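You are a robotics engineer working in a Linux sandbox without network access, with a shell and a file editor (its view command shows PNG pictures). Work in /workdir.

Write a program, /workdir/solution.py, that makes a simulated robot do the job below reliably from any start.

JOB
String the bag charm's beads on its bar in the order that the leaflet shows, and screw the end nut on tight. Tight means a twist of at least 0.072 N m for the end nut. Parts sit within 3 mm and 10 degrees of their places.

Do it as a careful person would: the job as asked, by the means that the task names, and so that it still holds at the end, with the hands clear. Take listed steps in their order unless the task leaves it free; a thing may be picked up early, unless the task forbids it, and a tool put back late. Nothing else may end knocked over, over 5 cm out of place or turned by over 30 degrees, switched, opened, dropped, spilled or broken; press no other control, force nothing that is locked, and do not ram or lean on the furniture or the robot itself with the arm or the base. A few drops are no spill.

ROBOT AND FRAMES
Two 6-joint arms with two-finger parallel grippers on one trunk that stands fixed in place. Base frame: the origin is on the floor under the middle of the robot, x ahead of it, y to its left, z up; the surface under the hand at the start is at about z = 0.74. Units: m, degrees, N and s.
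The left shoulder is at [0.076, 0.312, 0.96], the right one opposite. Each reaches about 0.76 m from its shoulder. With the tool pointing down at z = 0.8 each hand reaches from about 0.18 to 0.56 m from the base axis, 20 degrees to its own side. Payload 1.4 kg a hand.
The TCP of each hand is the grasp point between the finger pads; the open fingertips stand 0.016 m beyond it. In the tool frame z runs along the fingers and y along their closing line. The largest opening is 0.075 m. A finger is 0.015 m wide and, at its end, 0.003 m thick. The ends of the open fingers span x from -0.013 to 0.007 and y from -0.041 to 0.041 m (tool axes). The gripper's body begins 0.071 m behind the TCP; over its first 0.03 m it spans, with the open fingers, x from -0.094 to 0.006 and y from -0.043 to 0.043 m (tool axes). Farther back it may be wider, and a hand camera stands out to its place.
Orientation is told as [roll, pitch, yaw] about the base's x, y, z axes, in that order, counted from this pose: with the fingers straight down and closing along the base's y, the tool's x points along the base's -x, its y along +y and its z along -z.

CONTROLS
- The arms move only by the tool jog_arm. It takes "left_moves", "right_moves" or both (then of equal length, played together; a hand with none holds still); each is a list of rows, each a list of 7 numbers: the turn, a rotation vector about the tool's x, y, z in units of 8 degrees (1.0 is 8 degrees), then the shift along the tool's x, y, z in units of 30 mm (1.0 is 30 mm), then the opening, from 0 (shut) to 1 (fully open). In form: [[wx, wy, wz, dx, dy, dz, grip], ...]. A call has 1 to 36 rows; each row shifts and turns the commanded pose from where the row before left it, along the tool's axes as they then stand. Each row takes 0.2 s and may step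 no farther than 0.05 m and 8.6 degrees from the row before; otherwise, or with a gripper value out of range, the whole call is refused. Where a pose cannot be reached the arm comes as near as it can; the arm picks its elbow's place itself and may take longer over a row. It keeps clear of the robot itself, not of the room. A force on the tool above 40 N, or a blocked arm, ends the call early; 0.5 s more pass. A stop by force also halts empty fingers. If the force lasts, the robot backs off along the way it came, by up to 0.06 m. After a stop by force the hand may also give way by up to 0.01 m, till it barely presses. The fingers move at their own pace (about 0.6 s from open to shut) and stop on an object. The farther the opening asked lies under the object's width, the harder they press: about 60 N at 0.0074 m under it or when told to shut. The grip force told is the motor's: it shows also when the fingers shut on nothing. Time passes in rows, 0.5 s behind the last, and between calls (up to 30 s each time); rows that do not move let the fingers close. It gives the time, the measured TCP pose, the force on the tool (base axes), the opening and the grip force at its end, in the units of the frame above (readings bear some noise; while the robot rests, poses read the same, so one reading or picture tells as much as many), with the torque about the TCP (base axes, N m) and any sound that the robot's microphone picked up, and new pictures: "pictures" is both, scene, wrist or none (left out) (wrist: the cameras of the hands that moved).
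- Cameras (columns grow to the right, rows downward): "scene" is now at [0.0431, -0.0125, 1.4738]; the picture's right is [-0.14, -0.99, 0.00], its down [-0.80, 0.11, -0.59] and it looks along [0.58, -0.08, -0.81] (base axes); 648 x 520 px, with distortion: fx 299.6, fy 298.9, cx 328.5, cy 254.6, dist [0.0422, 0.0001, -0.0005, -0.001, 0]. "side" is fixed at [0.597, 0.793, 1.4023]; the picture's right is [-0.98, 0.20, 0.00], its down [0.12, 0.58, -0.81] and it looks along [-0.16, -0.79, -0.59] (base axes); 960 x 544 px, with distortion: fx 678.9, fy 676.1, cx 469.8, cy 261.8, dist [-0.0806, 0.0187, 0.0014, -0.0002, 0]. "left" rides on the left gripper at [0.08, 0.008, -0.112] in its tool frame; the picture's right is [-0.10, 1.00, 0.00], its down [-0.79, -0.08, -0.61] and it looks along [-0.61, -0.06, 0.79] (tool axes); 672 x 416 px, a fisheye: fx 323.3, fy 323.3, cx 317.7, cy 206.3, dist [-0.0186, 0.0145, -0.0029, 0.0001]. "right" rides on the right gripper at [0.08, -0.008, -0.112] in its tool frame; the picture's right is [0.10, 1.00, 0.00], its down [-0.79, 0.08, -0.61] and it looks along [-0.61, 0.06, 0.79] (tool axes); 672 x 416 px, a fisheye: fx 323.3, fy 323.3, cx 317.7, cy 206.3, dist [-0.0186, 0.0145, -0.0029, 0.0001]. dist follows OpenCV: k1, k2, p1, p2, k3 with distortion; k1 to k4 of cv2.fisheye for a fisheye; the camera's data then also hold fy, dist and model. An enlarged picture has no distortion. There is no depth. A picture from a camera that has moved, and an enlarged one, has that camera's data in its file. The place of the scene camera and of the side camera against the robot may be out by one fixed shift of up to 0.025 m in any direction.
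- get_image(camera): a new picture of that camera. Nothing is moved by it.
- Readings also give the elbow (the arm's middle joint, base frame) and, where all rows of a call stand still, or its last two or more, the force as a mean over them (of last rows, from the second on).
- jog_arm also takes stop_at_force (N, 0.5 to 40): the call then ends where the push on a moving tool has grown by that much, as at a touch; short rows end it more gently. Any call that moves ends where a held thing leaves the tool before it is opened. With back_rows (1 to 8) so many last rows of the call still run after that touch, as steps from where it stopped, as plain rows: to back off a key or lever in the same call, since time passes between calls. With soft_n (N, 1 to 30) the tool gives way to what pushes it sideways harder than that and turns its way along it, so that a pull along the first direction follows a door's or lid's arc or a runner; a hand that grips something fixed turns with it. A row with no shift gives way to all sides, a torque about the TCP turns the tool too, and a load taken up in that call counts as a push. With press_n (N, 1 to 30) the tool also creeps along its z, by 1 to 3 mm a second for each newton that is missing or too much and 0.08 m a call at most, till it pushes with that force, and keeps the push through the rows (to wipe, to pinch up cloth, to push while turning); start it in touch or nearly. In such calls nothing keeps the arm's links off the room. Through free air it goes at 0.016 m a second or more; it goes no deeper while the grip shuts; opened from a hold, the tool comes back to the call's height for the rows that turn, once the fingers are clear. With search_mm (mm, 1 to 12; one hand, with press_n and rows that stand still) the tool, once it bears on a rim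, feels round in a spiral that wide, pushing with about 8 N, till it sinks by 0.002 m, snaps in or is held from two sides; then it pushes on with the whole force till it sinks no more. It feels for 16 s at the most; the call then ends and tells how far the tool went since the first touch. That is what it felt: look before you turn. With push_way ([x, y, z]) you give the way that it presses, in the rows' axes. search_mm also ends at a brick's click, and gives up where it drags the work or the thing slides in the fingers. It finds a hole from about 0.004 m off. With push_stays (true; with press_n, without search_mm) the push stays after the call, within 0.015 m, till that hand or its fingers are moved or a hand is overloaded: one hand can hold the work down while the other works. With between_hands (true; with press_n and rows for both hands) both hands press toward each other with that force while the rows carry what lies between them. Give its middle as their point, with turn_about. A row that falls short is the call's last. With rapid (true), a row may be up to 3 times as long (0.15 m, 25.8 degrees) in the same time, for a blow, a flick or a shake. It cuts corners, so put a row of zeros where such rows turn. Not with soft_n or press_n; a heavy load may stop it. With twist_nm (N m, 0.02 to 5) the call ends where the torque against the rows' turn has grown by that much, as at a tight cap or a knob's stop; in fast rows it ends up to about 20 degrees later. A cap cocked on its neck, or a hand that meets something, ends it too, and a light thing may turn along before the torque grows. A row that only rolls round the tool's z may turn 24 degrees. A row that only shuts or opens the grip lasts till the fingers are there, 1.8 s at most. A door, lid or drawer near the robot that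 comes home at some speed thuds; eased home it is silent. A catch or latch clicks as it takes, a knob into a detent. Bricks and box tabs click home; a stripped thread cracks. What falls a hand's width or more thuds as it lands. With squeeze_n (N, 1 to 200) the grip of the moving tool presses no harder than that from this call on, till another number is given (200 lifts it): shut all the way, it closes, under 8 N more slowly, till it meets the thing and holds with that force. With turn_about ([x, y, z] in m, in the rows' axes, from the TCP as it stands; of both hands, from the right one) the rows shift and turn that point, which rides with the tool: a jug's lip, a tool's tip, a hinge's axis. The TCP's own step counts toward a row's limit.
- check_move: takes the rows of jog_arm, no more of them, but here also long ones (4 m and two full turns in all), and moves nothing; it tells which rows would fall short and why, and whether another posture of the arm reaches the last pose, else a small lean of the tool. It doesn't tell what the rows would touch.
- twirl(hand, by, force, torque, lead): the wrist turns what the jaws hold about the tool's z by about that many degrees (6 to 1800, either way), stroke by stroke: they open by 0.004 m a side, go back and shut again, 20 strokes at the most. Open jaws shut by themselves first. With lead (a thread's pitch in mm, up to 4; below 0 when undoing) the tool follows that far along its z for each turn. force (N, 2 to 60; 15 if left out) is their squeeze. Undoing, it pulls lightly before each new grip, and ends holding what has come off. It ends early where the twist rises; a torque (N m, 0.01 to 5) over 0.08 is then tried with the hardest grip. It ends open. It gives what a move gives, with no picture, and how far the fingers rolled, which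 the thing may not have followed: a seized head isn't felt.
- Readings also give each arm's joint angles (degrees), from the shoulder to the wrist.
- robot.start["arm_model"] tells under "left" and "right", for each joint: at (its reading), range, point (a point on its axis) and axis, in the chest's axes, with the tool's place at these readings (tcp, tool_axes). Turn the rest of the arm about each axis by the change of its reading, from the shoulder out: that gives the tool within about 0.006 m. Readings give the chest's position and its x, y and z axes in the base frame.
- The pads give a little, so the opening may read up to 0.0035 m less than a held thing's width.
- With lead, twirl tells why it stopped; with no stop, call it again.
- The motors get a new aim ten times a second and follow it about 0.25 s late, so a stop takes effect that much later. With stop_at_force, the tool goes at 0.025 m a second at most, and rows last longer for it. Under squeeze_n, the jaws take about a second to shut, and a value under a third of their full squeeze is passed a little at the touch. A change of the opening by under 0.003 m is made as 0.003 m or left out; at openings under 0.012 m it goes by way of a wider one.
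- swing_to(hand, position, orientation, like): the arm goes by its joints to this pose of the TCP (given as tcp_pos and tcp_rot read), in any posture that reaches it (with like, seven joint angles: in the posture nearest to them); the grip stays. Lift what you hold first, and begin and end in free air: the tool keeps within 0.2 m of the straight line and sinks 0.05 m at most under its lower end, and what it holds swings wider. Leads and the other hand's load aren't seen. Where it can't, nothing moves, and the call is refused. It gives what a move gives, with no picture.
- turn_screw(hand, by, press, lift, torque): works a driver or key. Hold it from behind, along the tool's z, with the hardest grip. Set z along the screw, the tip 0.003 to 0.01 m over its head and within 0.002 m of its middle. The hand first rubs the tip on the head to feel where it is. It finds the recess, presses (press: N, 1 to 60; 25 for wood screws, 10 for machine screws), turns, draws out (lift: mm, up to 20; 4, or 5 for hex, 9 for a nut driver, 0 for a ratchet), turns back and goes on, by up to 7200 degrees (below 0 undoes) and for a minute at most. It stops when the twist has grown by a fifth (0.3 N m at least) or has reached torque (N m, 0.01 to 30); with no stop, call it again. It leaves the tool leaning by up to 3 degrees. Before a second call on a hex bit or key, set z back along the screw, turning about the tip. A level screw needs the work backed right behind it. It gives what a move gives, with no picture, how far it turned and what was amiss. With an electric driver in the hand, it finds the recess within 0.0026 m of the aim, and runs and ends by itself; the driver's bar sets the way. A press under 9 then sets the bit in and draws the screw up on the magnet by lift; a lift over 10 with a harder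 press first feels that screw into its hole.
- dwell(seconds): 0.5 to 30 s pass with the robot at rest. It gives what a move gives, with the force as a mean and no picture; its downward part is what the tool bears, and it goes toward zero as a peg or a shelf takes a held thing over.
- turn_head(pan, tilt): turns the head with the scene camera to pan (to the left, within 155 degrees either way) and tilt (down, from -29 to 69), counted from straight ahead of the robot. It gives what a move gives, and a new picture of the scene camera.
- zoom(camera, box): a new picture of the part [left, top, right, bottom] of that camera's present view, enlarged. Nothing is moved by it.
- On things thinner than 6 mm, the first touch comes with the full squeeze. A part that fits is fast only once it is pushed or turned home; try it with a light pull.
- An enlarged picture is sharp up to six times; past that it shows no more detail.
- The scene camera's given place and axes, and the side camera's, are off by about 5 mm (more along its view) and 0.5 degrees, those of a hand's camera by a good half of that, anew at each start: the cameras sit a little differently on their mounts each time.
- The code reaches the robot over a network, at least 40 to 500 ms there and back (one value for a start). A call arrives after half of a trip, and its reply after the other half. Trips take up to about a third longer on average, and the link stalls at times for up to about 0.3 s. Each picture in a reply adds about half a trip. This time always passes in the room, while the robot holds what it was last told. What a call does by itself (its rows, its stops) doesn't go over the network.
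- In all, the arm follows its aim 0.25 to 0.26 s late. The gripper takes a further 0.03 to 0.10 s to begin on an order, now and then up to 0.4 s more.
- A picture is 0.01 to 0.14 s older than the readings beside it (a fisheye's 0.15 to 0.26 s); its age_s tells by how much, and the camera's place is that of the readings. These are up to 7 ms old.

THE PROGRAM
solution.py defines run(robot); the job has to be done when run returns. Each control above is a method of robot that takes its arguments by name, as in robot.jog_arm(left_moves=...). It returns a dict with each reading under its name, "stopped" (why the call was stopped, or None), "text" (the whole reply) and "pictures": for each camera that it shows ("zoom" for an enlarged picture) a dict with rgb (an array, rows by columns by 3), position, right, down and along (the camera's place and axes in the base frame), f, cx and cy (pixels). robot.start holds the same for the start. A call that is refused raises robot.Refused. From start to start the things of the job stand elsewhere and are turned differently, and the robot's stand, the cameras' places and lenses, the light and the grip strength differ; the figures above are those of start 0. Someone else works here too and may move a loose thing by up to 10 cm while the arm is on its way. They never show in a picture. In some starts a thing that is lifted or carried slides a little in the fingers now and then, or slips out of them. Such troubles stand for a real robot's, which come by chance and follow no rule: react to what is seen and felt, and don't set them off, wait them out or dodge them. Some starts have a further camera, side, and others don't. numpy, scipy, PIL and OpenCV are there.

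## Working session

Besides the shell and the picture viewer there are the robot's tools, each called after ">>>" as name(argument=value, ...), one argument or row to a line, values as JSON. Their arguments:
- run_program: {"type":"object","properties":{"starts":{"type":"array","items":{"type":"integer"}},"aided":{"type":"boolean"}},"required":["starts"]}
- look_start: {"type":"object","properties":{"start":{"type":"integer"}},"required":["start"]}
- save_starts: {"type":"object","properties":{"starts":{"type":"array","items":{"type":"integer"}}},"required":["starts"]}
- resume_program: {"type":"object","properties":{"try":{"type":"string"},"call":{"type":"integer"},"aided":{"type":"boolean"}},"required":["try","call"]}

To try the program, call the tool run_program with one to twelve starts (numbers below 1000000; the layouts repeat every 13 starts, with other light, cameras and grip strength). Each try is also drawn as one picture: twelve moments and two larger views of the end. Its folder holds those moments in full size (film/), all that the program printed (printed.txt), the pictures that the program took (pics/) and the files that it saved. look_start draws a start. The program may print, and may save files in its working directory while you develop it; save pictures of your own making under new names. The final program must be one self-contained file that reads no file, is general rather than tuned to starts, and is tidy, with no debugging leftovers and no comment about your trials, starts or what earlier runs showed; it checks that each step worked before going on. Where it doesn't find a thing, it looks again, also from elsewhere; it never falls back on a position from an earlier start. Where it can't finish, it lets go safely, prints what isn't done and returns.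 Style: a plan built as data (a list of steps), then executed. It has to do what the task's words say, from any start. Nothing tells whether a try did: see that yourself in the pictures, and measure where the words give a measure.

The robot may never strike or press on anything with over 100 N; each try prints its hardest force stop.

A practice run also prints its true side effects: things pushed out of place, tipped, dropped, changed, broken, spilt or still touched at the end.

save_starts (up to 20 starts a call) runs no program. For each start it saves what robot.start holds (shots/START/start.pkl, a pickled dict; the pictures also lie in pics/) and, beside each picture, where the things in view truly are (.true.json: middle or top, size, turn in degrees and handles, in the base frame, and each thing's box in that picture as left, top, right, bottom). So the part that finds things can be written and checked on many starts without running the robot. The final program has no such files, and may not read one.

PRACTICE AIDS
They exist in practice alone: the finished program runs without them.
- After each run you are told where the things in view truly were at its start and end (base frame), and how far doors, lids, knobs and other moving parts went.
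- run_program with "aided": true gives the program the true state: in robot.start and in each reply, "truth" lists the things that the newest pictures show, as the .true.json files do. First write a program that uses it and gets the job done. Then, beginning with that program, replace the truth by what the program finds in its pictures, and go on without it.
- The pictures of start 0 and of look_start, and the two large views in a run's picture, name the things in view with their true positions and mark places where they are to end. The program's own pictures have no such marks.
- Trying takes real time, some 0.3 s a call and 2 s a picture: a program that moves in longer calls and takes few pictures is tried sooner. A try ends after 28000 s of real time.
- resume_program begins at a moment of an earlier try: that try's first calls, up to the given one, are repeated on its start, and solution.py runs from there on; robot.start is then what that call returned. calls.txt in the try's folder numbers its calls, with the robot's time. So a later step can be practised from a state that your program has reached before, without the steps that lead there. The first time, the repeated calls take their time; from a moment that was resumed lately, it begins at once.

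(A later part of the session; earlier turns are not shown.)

View /tmp/m1.png

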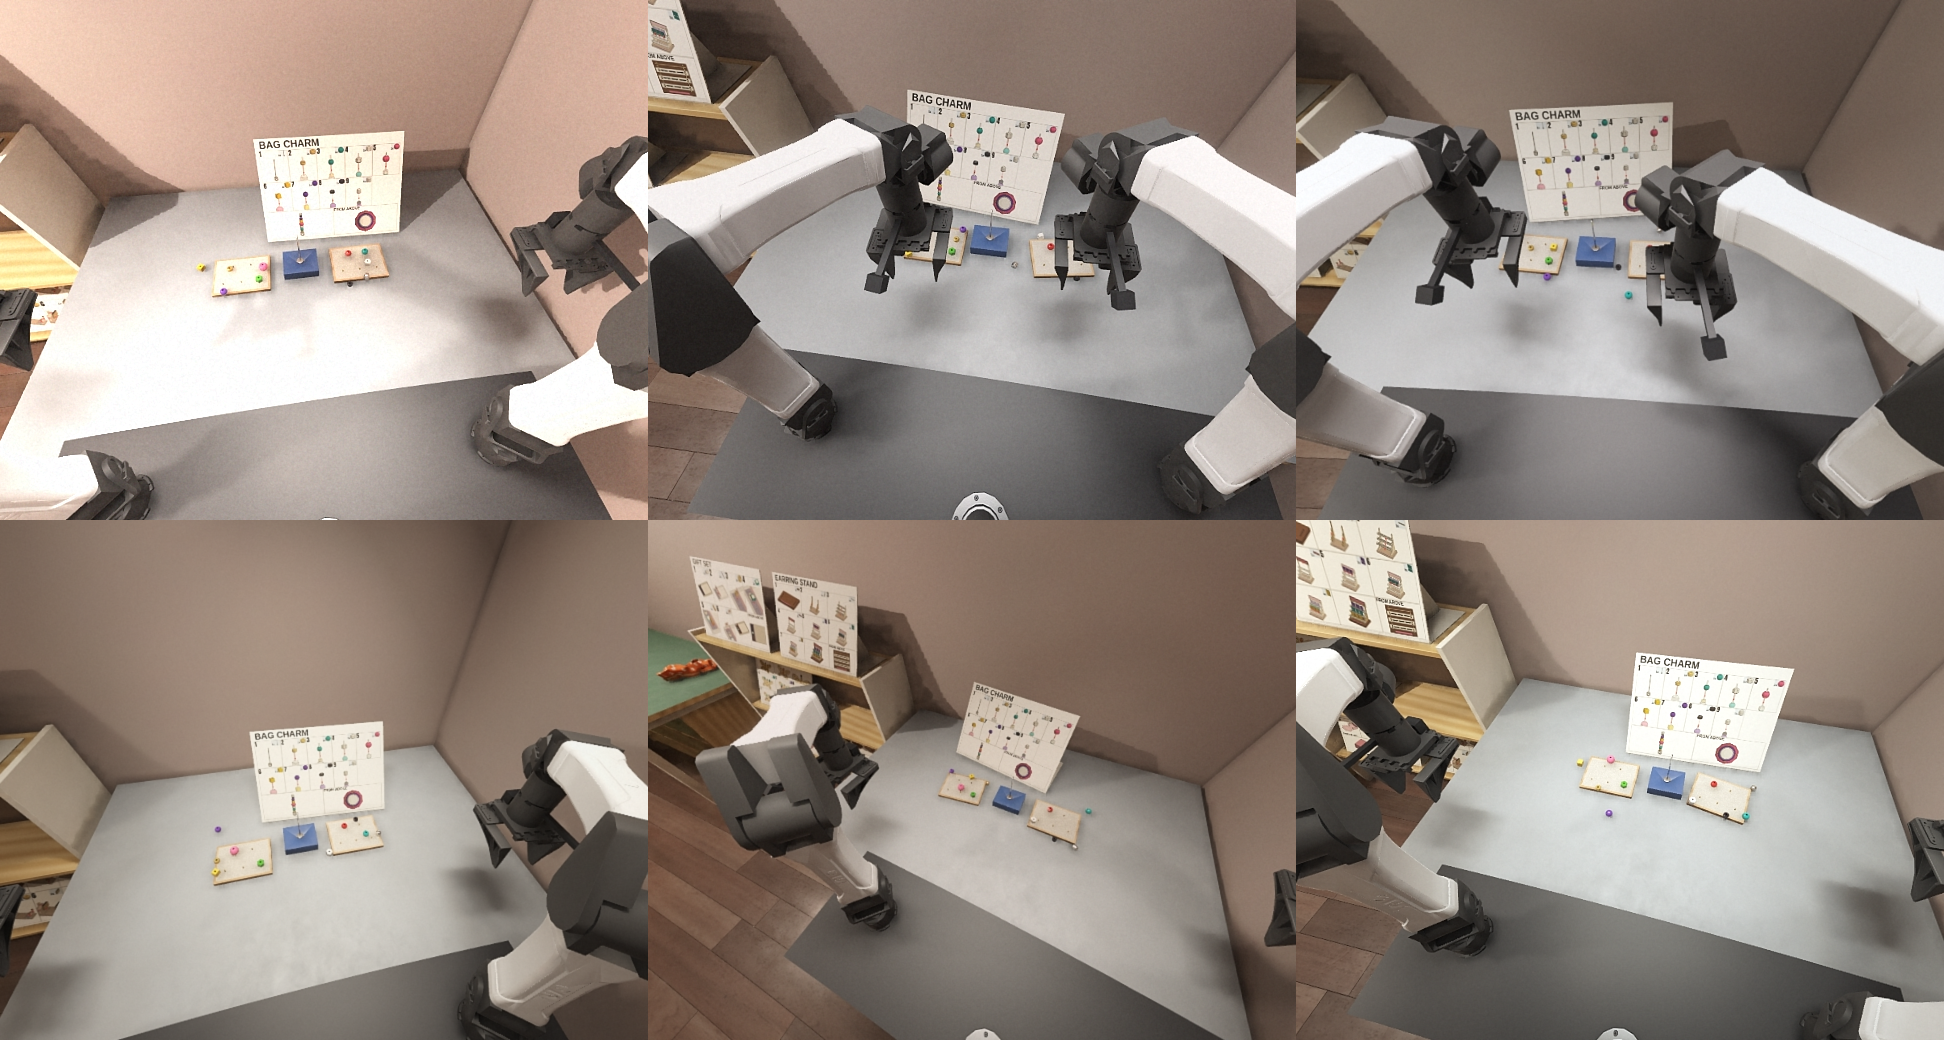

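View /tmp/m2.png

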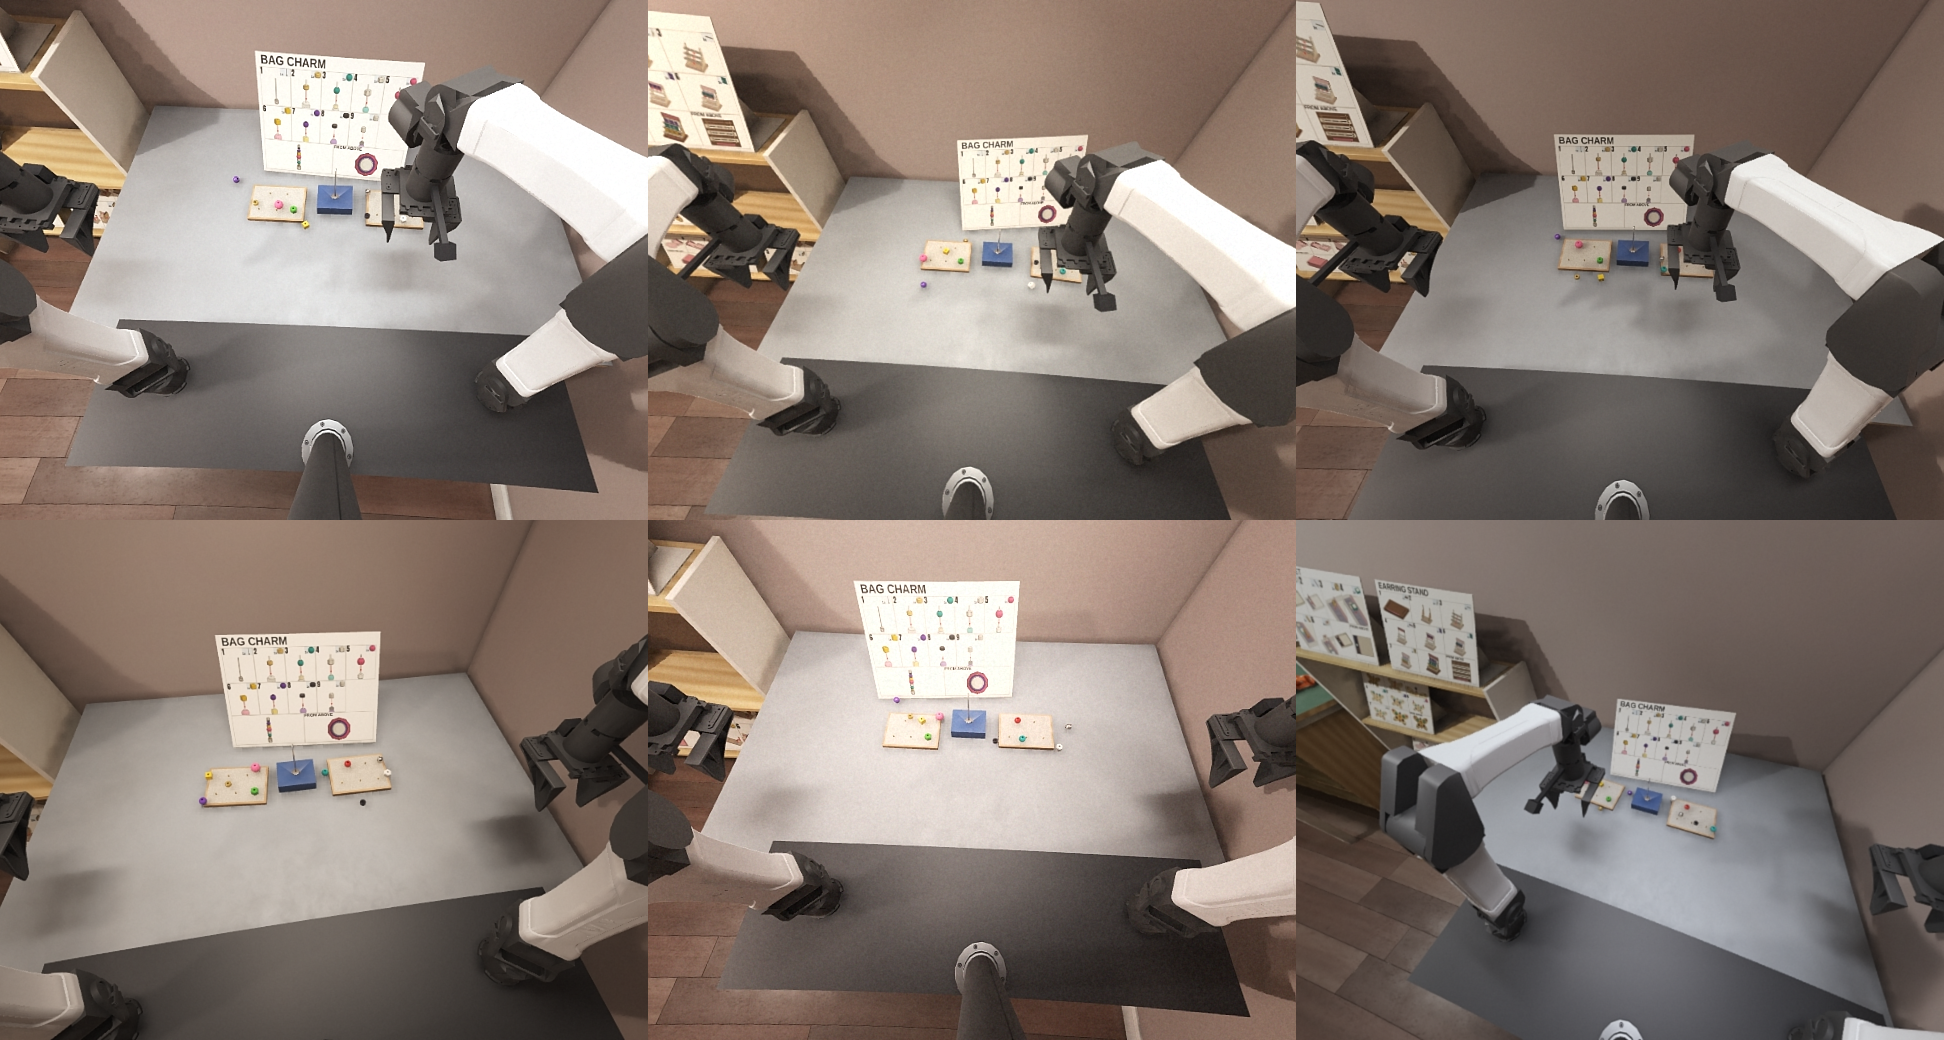

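```bash
cd /workdir; cat > solution.py <<'E'
import numpy as np, cv2, pickle
def proj(p,P):
    d=np.array(P)-p['position']; x=d@p['right']/(d@p['along']); y=d@p['down']/(d@p['along'])
    r2=x*x+y*y; k=p['dist']; s=1+k[0]*r2+k[1]*r2*r2
    return p['cx']+p['f']*x*s, p['cy']+p['fy']*y*s
def run(robot):
    st=robot.start
    print([k for k in dir(robot) if not k.startswith('_')])
    p=st['pictures']['scene']
    print(st['truth'])
    def z(cam,box):
        r=robot.zoom(camera=cam,box=[int(b) for b in box])
        q=r['pictures']['zoom']; print(cam,box,{k:(v if k!='rgb' else v.shape) for k,v in q.items()}); print(r['text'])
    z('scene',[245,120,415,250])
    z('scene',[250,135,340,215])
    z('scene',[320,135,410,215])
    z('scene',[260,200,400,250])
    z('scene',[190,230,290,310])
    z('scene',[250,225,350,305])
    z('scene',[310,225,410,305])
    z('side',[330,200,490,345])
    z('side',[350,325,510,485])
    z('side',[370,235,430,315])
E
```

```text
(no output)
```

>>> run_program(
  starts=[0],
  aided=true,
)

```text
start 0: the program ran to its end; ended at 2 s after 10 calls; force stops 0; side effects: none; picture: runs/002_start0/film.png
truly, at the start (base frame, m): gold spacer bead middle [0.56, 0.209, 0.757], turned -131.0 degrees; teal round bead middle [0.568, -0.191, 0.76], turned 21.0 degrees; white hexagon bead middle [0.528, -0.19, 0.759], turned -69.0 degrees; pink melon bead middle [0.551, 0.113, 0.762], turned 86.0 degrees; yellow cube bead middle [0.581, 0.294, 0.748], turned 105.0 degrees; purple round bead middle [0.484, 0.22, 0.76], turned 172.0 degrees; black spacer bead middle [0.471, -0.129, 0.745], turned -89.0 degrees; end nut middle [0.482, -0.178, 0.76], turned -145.0 degrees
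truly, at the end (base frame, m): gold spacer bead middle [0.56, 0.209, 0.757], turned -131.0 degrees; teal round bead middle [0.568, -0.191, 0.76], turned 21.0 degrees; white hexagon bead middle [0.528, -0.19, 0.759], turned -69.0 degrees; pink melon bead middle [0.551, 0.113, 0.762], turned 86.0 degrees; yellow cube bead middle [0.581, 0.294, 0.748], turned 105.0 degrees; purple round bead middle [0.484, 0.22, 0.76], turned 172.0 degrees; black spacer bead middle [0.471, -0.129, 0.745], turned -89.0 degrees; end nut middle [0.482, -0.178, 0.76], turned -145.0 degrees
, -0.588 ]), 'along': array([ 0.5823, -0.0817, -0.8089]), 'f': 1958.1, 'cx': 86.1, 'cy': 777.8, 'age_s': 0.035, 'rgb': (520, 648, 3)}
6.54 times; it has an f, cx and cy of its own
scene [260, 200, 400, 250] {'position': array([ 0.0431, -0.0125,  1.4738]), 'right': array([-0.1389, -0.9903,  0.    ]), 'down': array([-0.8011,  0.1124, -0.588 ]), 'along': array([ 0.5823, -0.0817, -0.8089]), 'f': 1390.0, 'cx': 316.6, 'cy': 397.0, 'age_s': 0.045, 'rgb': (520, 648, 3)}
4.64 times; it has an f, cx and cy of its own
scene [190, 230, 290, 310] {'position': array([ 0.0431, -0.0125,  1.4738]), 'right': array([-0.1389, -0.9903,  0.    ]), 'down': array([-0.8011,  0.1124, -0.588 ]), 'along': array([ 0.5823, -0.0817, -0.8089]), 'f': 1944.3, 'cx': 893.4, 'cy': 159.9, 'age_s': 0.027, 'rgb': (520, 648, 3)}
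6.49 times; it has an f, cx and cy of its own
scene [250, 225, 350, 305] {'position': array([ 0.0431, -0.0125,  1.4738]), 'right': array([-0.1389, -0.9903,  0.    ]), 'down': array([-0.8011,  0.1124, -0.588 ]), 'along': array([ 0.5823, -0.0817, -0.8089]), 'f': 1944.3, 'cx': 507.9, 'cy': 192.2, 'age_s': 0.037, 'rgb': (520, 648, 3)}
6.49 times; it has an f, cx and cy of its own
scene [310, 225, 410, 305] {'position': array([ 0.0431, -0.0125,  1.4738]), 'right': array([-0.1389, -0.9903,  0.    ]), 'down': array([-0.8011,  0.1124, -0.588 ]), 'along': array([ 0.5823, -0.0817, -0.8089]), 'f': 1944.3, 'cx': 120.1, 'cy': 192.2, 'age_s': 0.023, 'rgb': (520, 648, 3)}
6.49 times; it has an f, cx and cy of its own
side [330, 200, 490, 345] {'position': array([0.597 , 0.793 , 1.4023]), 'right': array([-0.9791,  0.2032,  0.    ]), 'down': array([ 0.1197,  0.5766, -0.8082]), 'along': array([-0.1642, -0.7914, -0.5889]), 'f': 2525.2, 'cx': 703.3, 'cy': 232.0, 'age_s': 0.099, 'rgb': (544, 960, 3)}
3.72 times; it has an f, cx and cy of its own
side [350, 325, 510, 485] {'position': array([0.597 , 0.793 , 1.4023]), 'right': array([-0.9791,  0.2032,  0.    ]), 'down': array([ 0.1197,  0.5766, -0.8082]), 'along': array([-0.1642, -0.7914, -0.5889]), 'f': 2269.6, 'cx': 614.4, 'cy': -212.5, 'age_s': 0.061, 'rgb': (544, 960, 3)}
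3.34 times; it has an f, cx and cy of its own
side [370, 235, 430, 315] {'position': array([0.597 , 0.793 , 1.4023]), 'right': array([-0.9791,  0.2032,  0.    ]), 'down': array([ 0.1197,  0.5766, -0.8082]), 'along': array([-0.1642, -0.7914, -0.5889]), 'f': 4591.1, 'cx': 952.5, 'cy': 182.4, 'age_s': 0.081, 'rgb': (544, 960, 3)}
6.76 times; it has an f, cx and cy of its own
```

>>> save_starts(
  starts=[13,14,26,27,1001,1002],
)

```text
shots/13: start.pkl, pics/000_scene.true.json, pics/000_right.true.json, pics/000_left.true.json, pics/000_side.true.json
shots/14: start.pkl, pics/000_scene.true.json, pics/000_right.true.json, pics/000_left.true.json, pics/000_side.true.json
shots/26: start.pkl, pics/000_scene.true.json, pics/000_right.true.json, pics/000_left.true.json, pics/000_side.true.json
shots/27: start.pkl, pics/000_scene.true.json, pics/000_right.true.json, pics/000_left.true.json, pics/000_side.true.json
shots/1001: start.pkl, pics/000_scene.true.json, pics/000_right.true.json, pics/000_left.true.json, pics/000_side.true.json
shots/1002: start.pkl, pics/000_scene.true.json, pics/000_right.true.json, pics/000_left.true.json, pics/000_side.true.json
```

```bash
cd /workdir; ls -R runs | head -60; head -c 3000 runs/002_start0/printed.txt; cat runs/002_start0/calls.txt; cat > /tmp/a2.py <<'E'
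import json,glob,pickle
for s in [0,13,26,1001,1,14,27,1002]:
    print('---',s)
    seen={}
    for c in ['scene','side','left','right']:
        try:
            for t in json.load(open(f'shots/{s}/pics/000_{c}.true.json'))['things']:
                seen[t['name']]=t
        except Exception as e: print(c,e)
    for n,t in list(seen.items())[:8]:
        print(n,t['centre'],t['yaw'],t['tilt'])
    d=pickle.load(open(f'shots/{s}/start.pkl','rb'))
    print(d['left_tcp_pos'],d['right_tcp_pos'],d['head pan, tilt'],d['pictures']['scene']['f'],d['pictures']['left']['f'],d['pictures']['left']['cx'],d['pictures']['left']['dist'],d['pictures']['left']['rgb'].shape)
E
python3 /tmp/a2.py
```

```text
runs:
002_start0

runs/002_start0:
calls.txt
film
film.png
pics
printed.txt
solution.py

runs/002_start0/film:
00_0s.png
01_0s.png
02_0s.png
03_0s.png
04_0s.png
05_0s.png
06_2s.png
07_2s.png
08_2s.png
09_2s.png
10_2s.png
11_2s.png

runs/002_start0/pics:
000_left.json
000_left.png
000_right.json
000_right.png
000_scene.json
000_scene.png
000_side.json
000_side.png
001_zoom.json
001_zoom.png
002_zoom.json
002_zoom.png
003_zoom.json
003_zoom.png
004_zoom.json
004_zoom.png
005_zoom.json
005_zoom.png
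006_zoom.json
006_zoom.png
007_zoom.json
007_zoom.png
008_zoom.json
008_zoom.png
009_zoom.json
009_zoom.png
010_zoom.json
010_zoom.png
['Refused', 'start']
[{'name': 'gold spacer bead', 'centre': [0.56, 0.209, 0.757], 'size': [0.016, 0.016, 0.01], 'yaw': -131.0, 'tilt': 0, 'foot_top_z': [0.752, 0.762]}, {'name': 'teal round bead', 'centre': [0.568, -0.191, 0.76], 'size': [0.02, 0.02, 0.017], 'yaw': 21.0, 'tilt': 0, 'foot_top_z': [0.752, 0.769]}, {'name': 'white hexagon bead', 'centre': [0.528, -0.19, 0.759], 'size': [0.018, 0.021, 0.015], 'yaw': -69.0, 'tilt': 0, 'foot_top_z': [0.752, 0.767]}, {'name': 'pink melon bead', 'centre': [0.551, 0.113, 0.762], 'size': [0.027, 0.027, 0.021], 'yaw': 86.0, 'tilt': 0, 'foot_top_z': [0.752, 0.773]}, {'name': 'yellow cube bead', 'centre': [0.581, 0.294, 0.748], 'size': [0.023, 0.023, 0.016], 'yaw': 105.0, 'tilt': 180, 'foot_top_z': [0.74, 0.756]}, {'name': 'purple round bead', 'centre': [0.484, 0.22, 0.76], 'size': [0.02, 0.02, 0.017], 'yaw': 172.0, 'tilt': 0, 'foot_top_z': [0.752, 0.769]}, {'name': 'black spacer bead', 'centre': [0.471, -0.129, 0.745], 'size': [0.016, 0.016, 0.01], 'yaw': -89.0, 'tilt': 0, 'foot_top_z': [0.74, 0.75]}, {'name': 'end nut', 'centre': [0.482, -0.178, 0.76], 'size': [0.016, 0.016, 0.017], 'yaw': -145.0, 'tilt': 0, 'foot_top_z': [0.752, 0.769]}]
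scene [245, 120, 415, 250] {'position': array([ 0.0431, -0.0125,  1.4738]), 'right': array([-0.1389, -0.9903,  0.    ]), 'down': array([-0.8011,  0.1124, -0.588 ]), 'along': array([ 0.5823, -0.0817, -0.8089]), 'f': 1146.1, 'cx': 317.9, 'cy': 524.3, 'age_s': 0.04, 'rgb': (520, 648, 3)}
3.83 times; it has an f, cx and cy of its own
scene [250, 135, 340, 215] {'position': array([ 0.0431, -0.0125,  1.4738]), 'right': array([-0.1389, -0.9903,  0.    ]), 'down': array([-0.8011,  0.1124, -0.588 ]), 'along': array([ 0.5823, -0.0817, -0.8089]), 'f': 1958.1, 'cx': 541.7, 'cy': 777.8, 'age_s': 0.026, 'rgb': (520, 648, 3)}
6.54 times; it has an f, cx and cy of its own
scene [320, 135, 410, 215] {'position': array([ 0.0431, -0.0125,  1.4738]), 'right': array([-0.1389, -0.9903,  0.    ]), 'down': array([-0.8011,  0.1124, -0.588 ]), 'along': array([ 0.5823, -0.0817, -0.8089]), 'f': 1958.1, 'cx': 86.1, 'cy': 777.8, 'age_s': 0.035, 'rgb': (520, 648, 3)}
6.54 times; it has an f, cx and cy of its own
scene [260, 200, 400, 250] {'position': array([ 0.0431, -0.0125,  1.4738]), 'right': array([-0.1389, -0.9903,  0.    ]), 'down': array([-0.8011,  0.1124, -0.588 ]), 'along': array([ 0.5823, -0.0817, -0.8089]), 'f': 1390.0, 'cx': 316.6, 'cy': 397.0, 'age_s': 0.045, 'rgb': (520, 648, 3)}
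4.64 times; it has an f, cx and cy of its own
scene [190, 230, 290, 310] {'position': array([ 0.0431, -0.0125,  1.4738]), 'right': array([-0.1389, -0.9903,  0.    ]), 'down': array([-0.8011,  0.1124, -0.588 ]), 'along': array([ 0.5823, -0.0817, -0.8089]), 'f': 1944.3, 'cx': 893.4, 'cy': 159.9, 'age_s': 0.027, 'rgb': (520, 648, 3)}
6.49 times; it has an f, cx and cy of its own
scene [250, 225, 350, 305] {'position': array([ 0.0431, -0.0125,  1.4738]), 'right': array([-0.1389, -0.9903,  0.    ]), 'down': array([-0.1 0.1 s zoom
2 0.3 s zoom
3 0.6 s zoom
4 0.8 s zoom
5 1.0 s zoom
6 1.2 s zoom
7 1.4 s zoom
8 1.7 s zoom
9 1.9 s zoom
10 2.1 s zoom
--- 0
gold spacer bead [0.56, 0.209, 0.757] -131.0 0
teal round bead [0.568, -0.191, 0.76] 21.0 0
white hexagon bead [0.528, -0.19, 0.759] -69.0 0
pink melon bead [0.551, 0.113, 0.762] 86.0 0
yellow cube bead [0.581, 0.294, 0.748] 105.0 180
purple round bead [0.484, 0.22, 0.76] 172.0 0
black spacer bead [0.471, -0.129, 0.745] -89.0 0
end nut [0.482, -0.178, 0.76] -145.0 0
[0.2522, 0.4739, 0.9955] [0.2692, -0.4499, 0.9947] [-8.0, 54.0] 299.6 323.3 317.7 [-0.0186  0.0145 -0.0029  0.0001] (416, 672, 3)
--- 13
gold spacer bead [0.56, 0.209, 0.757] -131.0 0
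teal round bead [0.568, -0.191, 0.76] 21.0 0
white hexagon bead [0.528, -0.19, 0.759] -69.0 0
pink melon bead [0.551, 0.113, 0.762] 86.0 0
yellow cube bead [0.581, 0.294, 0.748] 105.0 180
purple round bead [0.484, 0.22, 0.76] 172.0 0
black spacer bead [0.471, -0.129, 0.745] -89.0 0
end nut [0.482, -0.178, 0.76] -145.0 0
[0.2525, 0.4749, 0.9953] [0.2716, -0.4527, 0.9956] [4.7, 47.4] 308.4 323.3 317.7 [-0.0186  0.0145 -0.0029  0.0001] (416, 672, 3)
--- 26
gold spacer bead [0.56, 0.209, 0.757] -131.0 0
teal round bead [0.568, -0.191, 0.76] 21.0 0
white hexagon bead [0.528, -0.19, 0.759] -69.0 0
pink melon bead [0.551, 0.113, 0.762] 86.0 0
yellow cube bead [0.581, 0.294, 0.748] 105.0 180
purple round bead [0.484, 0.22, 0.76] 172.0 0
black spacer bead [0.471, -0.129, 0.745] -89.0 0
end nut [0.482, -0.178, 0.76] -145.0 0
[0.2526, 0.4747, 1.023] [0.2716, -0.4524, 0.9951] [16.5, 66.4] 291.6 323.3 317.7 [-0.0186  0.0145 -0.0029  0.0001] (416, 672, 3)
--- 1001
gold spacer bead [0.56, 0.209, 0.757] -131.0 0
teal round bead [0.568, -0.191, 0.76] 21.0 0
white hexagon bead [0.528, -0.19, 0.759] -69.0 0
pink melon bead [0.551, 0.113, 0.762] 86.0 0
yellow cube bead [0.581, 0.294, 0.748] 105.0 180
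purple round bead [0.484, 0.22, 0.76] 172.0 0
black spacer bead [0.471, -0.129, 0.745] -89.0 0
end nut [0.482, -0.178, 0.76] -145.0 0
[0.2525, 0.4748, 1.0278] [0.2696, -0.4496, 0.9946] [19.1, 44.1] 241.3 323.3 317.7 [-0.0186  0.0145 -0.0029  0.0001] (416, 672, 3)
--- 1
gold spacer bead [0.542, 0.15, 0.757] 75.0 0
teal round bead [0.624, -0.177, 0.749] -33.0 102
white hexagon bead [0.592, -0.086, 0.749] 101.0 90
pink melon bead [0.525, 0.25, 0.762] 155.0 0
yellow cube bead [0.474, 0.27, 0.76] 86.0 0
purple round bead [0.577, 0.136, 0.76] -70.0 0
black spacer bead [0.469, -0.185, 0.747] 91.0 90
end nut [0.487, -0.021, 0.748] -117.0 87
[0.2891, 0.1664, 0.9965] [0.3075, -0.1281, 0.9964] [8.2, 56.0] 315.0 323.3 317.7 [-0.0186  0.0145 -0.0029  0.0001] (416, 672, 3)
--- 14
gold spacer bead [0.542, 0.15, 0.757] 75.0 0
teal round bead [0.624, -0.177, 0.749] -33.0 102
white hexagon bead [0.592, -0.086, 0.749] 101.0 90
pink melon bead [0.525, 0.25, 0.762] 155.0 0
yellow cube bead [0.474, 0.27, 0.76] 86.0 0
purple round bead [0.577, 0.136, 0.76] -70.0 0
black spacer bead [0.469, -0.185, 0.747] 91.0 90
end nut [0.487, -0.021, 0.748] -117.0 87
[0.2501, 0.475, 0.9949] [0.2714, -0.4486, 0.9936] [-8.8, 53.7] 276.1 323.3 317.7 [-0.0186  0.0145 -0.0029  0.0001] (416, 672, 3)
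--- 27
gold spacer bead [0.542, 0.15, 0.757] 75.0 0
teal round bead [0.624, -0.177, 0.749] -33.0 102
white hexagon bead [0.592, -0.086, 0.749] 101.0 90
pink melon bead [0.525, 0.25, 0.762] 155.0 0
yellow cube bead [0.474, 0.27, 0.76] 86.0 0
purple round bead [0.577, 0.136, 0.76] -70.0 0
black spacer bead [0.469, -0.185, 0.747] 91.0 90
end nut [0.487, -0.021, 0.748] -117.0 87
[0.2505, 0.4754, 0.9955] [0.3061, -0.1311, 0.9967] [13.4, 59.0] 240.4 323.3 317.7 [-0.0186  0.0145 -0.0029  0.0001] (416, 672, 3)
--- 1002
gold spacer bead [0.542, 0.15, 0.757] 75.0 0
teal round bead [0.624, -0.177, 0.749] -33.0 102
white hexagon bead [0.592, -0.086, 0.749] 101.0 90
pink melon bead [0.525, 0.25, 0.762] 155.0 0
yellow cube bead [0.474, 0.27, 0.76] 86.0 0
purple round bead [0.577, 0.136, 0.76] -70.0 0
black spacer bead [0.469, -0.185, 0.747] 91.0 90
end nut [0.487, -0.021, 0.748] -117.0 87
[0.2812, 0.179, 1.0177] [0.3027, -0.1411, 0.9966] [9.5, 56.7] 332.0 323.3 317.7 [-0.0186  0.0145 -0.0029  0.0001] (416, 672, 3)
```

```bash
cd /workdir; cat > mont.py <<'E'
import cv2,numpy as np,sys
def mont(files,out,cols=3,scale=1.0):
    ims=[cv2.imread(f) if isinstance(f,str) else f for f in files]
    ims=[cv2.resize(i,None,fx=scale,fy=scale,interpolation=cv2.INTER_AREA if scale<1 else cv2.INTER_CUBIC) for i in ims]
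    for i,f in zip(ims,files):
        if isinstance(f,str): cv2.putText(i,f.split('/')[-1][:-4],(4,14),cv2.FONT_HERSHEY_SIMPLEX,0.45,(0,0,255),1)
    h=max(i.shape[0] for i in ims); w=max(i.shape[1] for i in ims)
    rows=(len(ims)+cols-1)//cols
    M=np.zeros((rows*h,cols*w,3),np.uint8)
    for k,i in enumerate(ims):
        M[k//cols*h:k//cols*h+i.shape[0],k%cols*w:k%cols*w+i.shape[1]]=i
    cv2.imwrite(out,M)
if __name__=='__main__':
    mont(sys.argv[4:],sys.argv[1],int(sys.argv[2]),float(sys.argv[3]))
E
python3 mont.py /tmp/m1.png 3 1 runs/002_start0/pics/00[1-3]_zoom.png runs/002_start0/pics/00[5-7]_zoom.png;  python3 mont.py /tmp/m2.png 2 1 runs/002_start0/pics/00[489]_zoom.png runs/002_start0/pics/010_zoom.png
```

```text
(no output)
```

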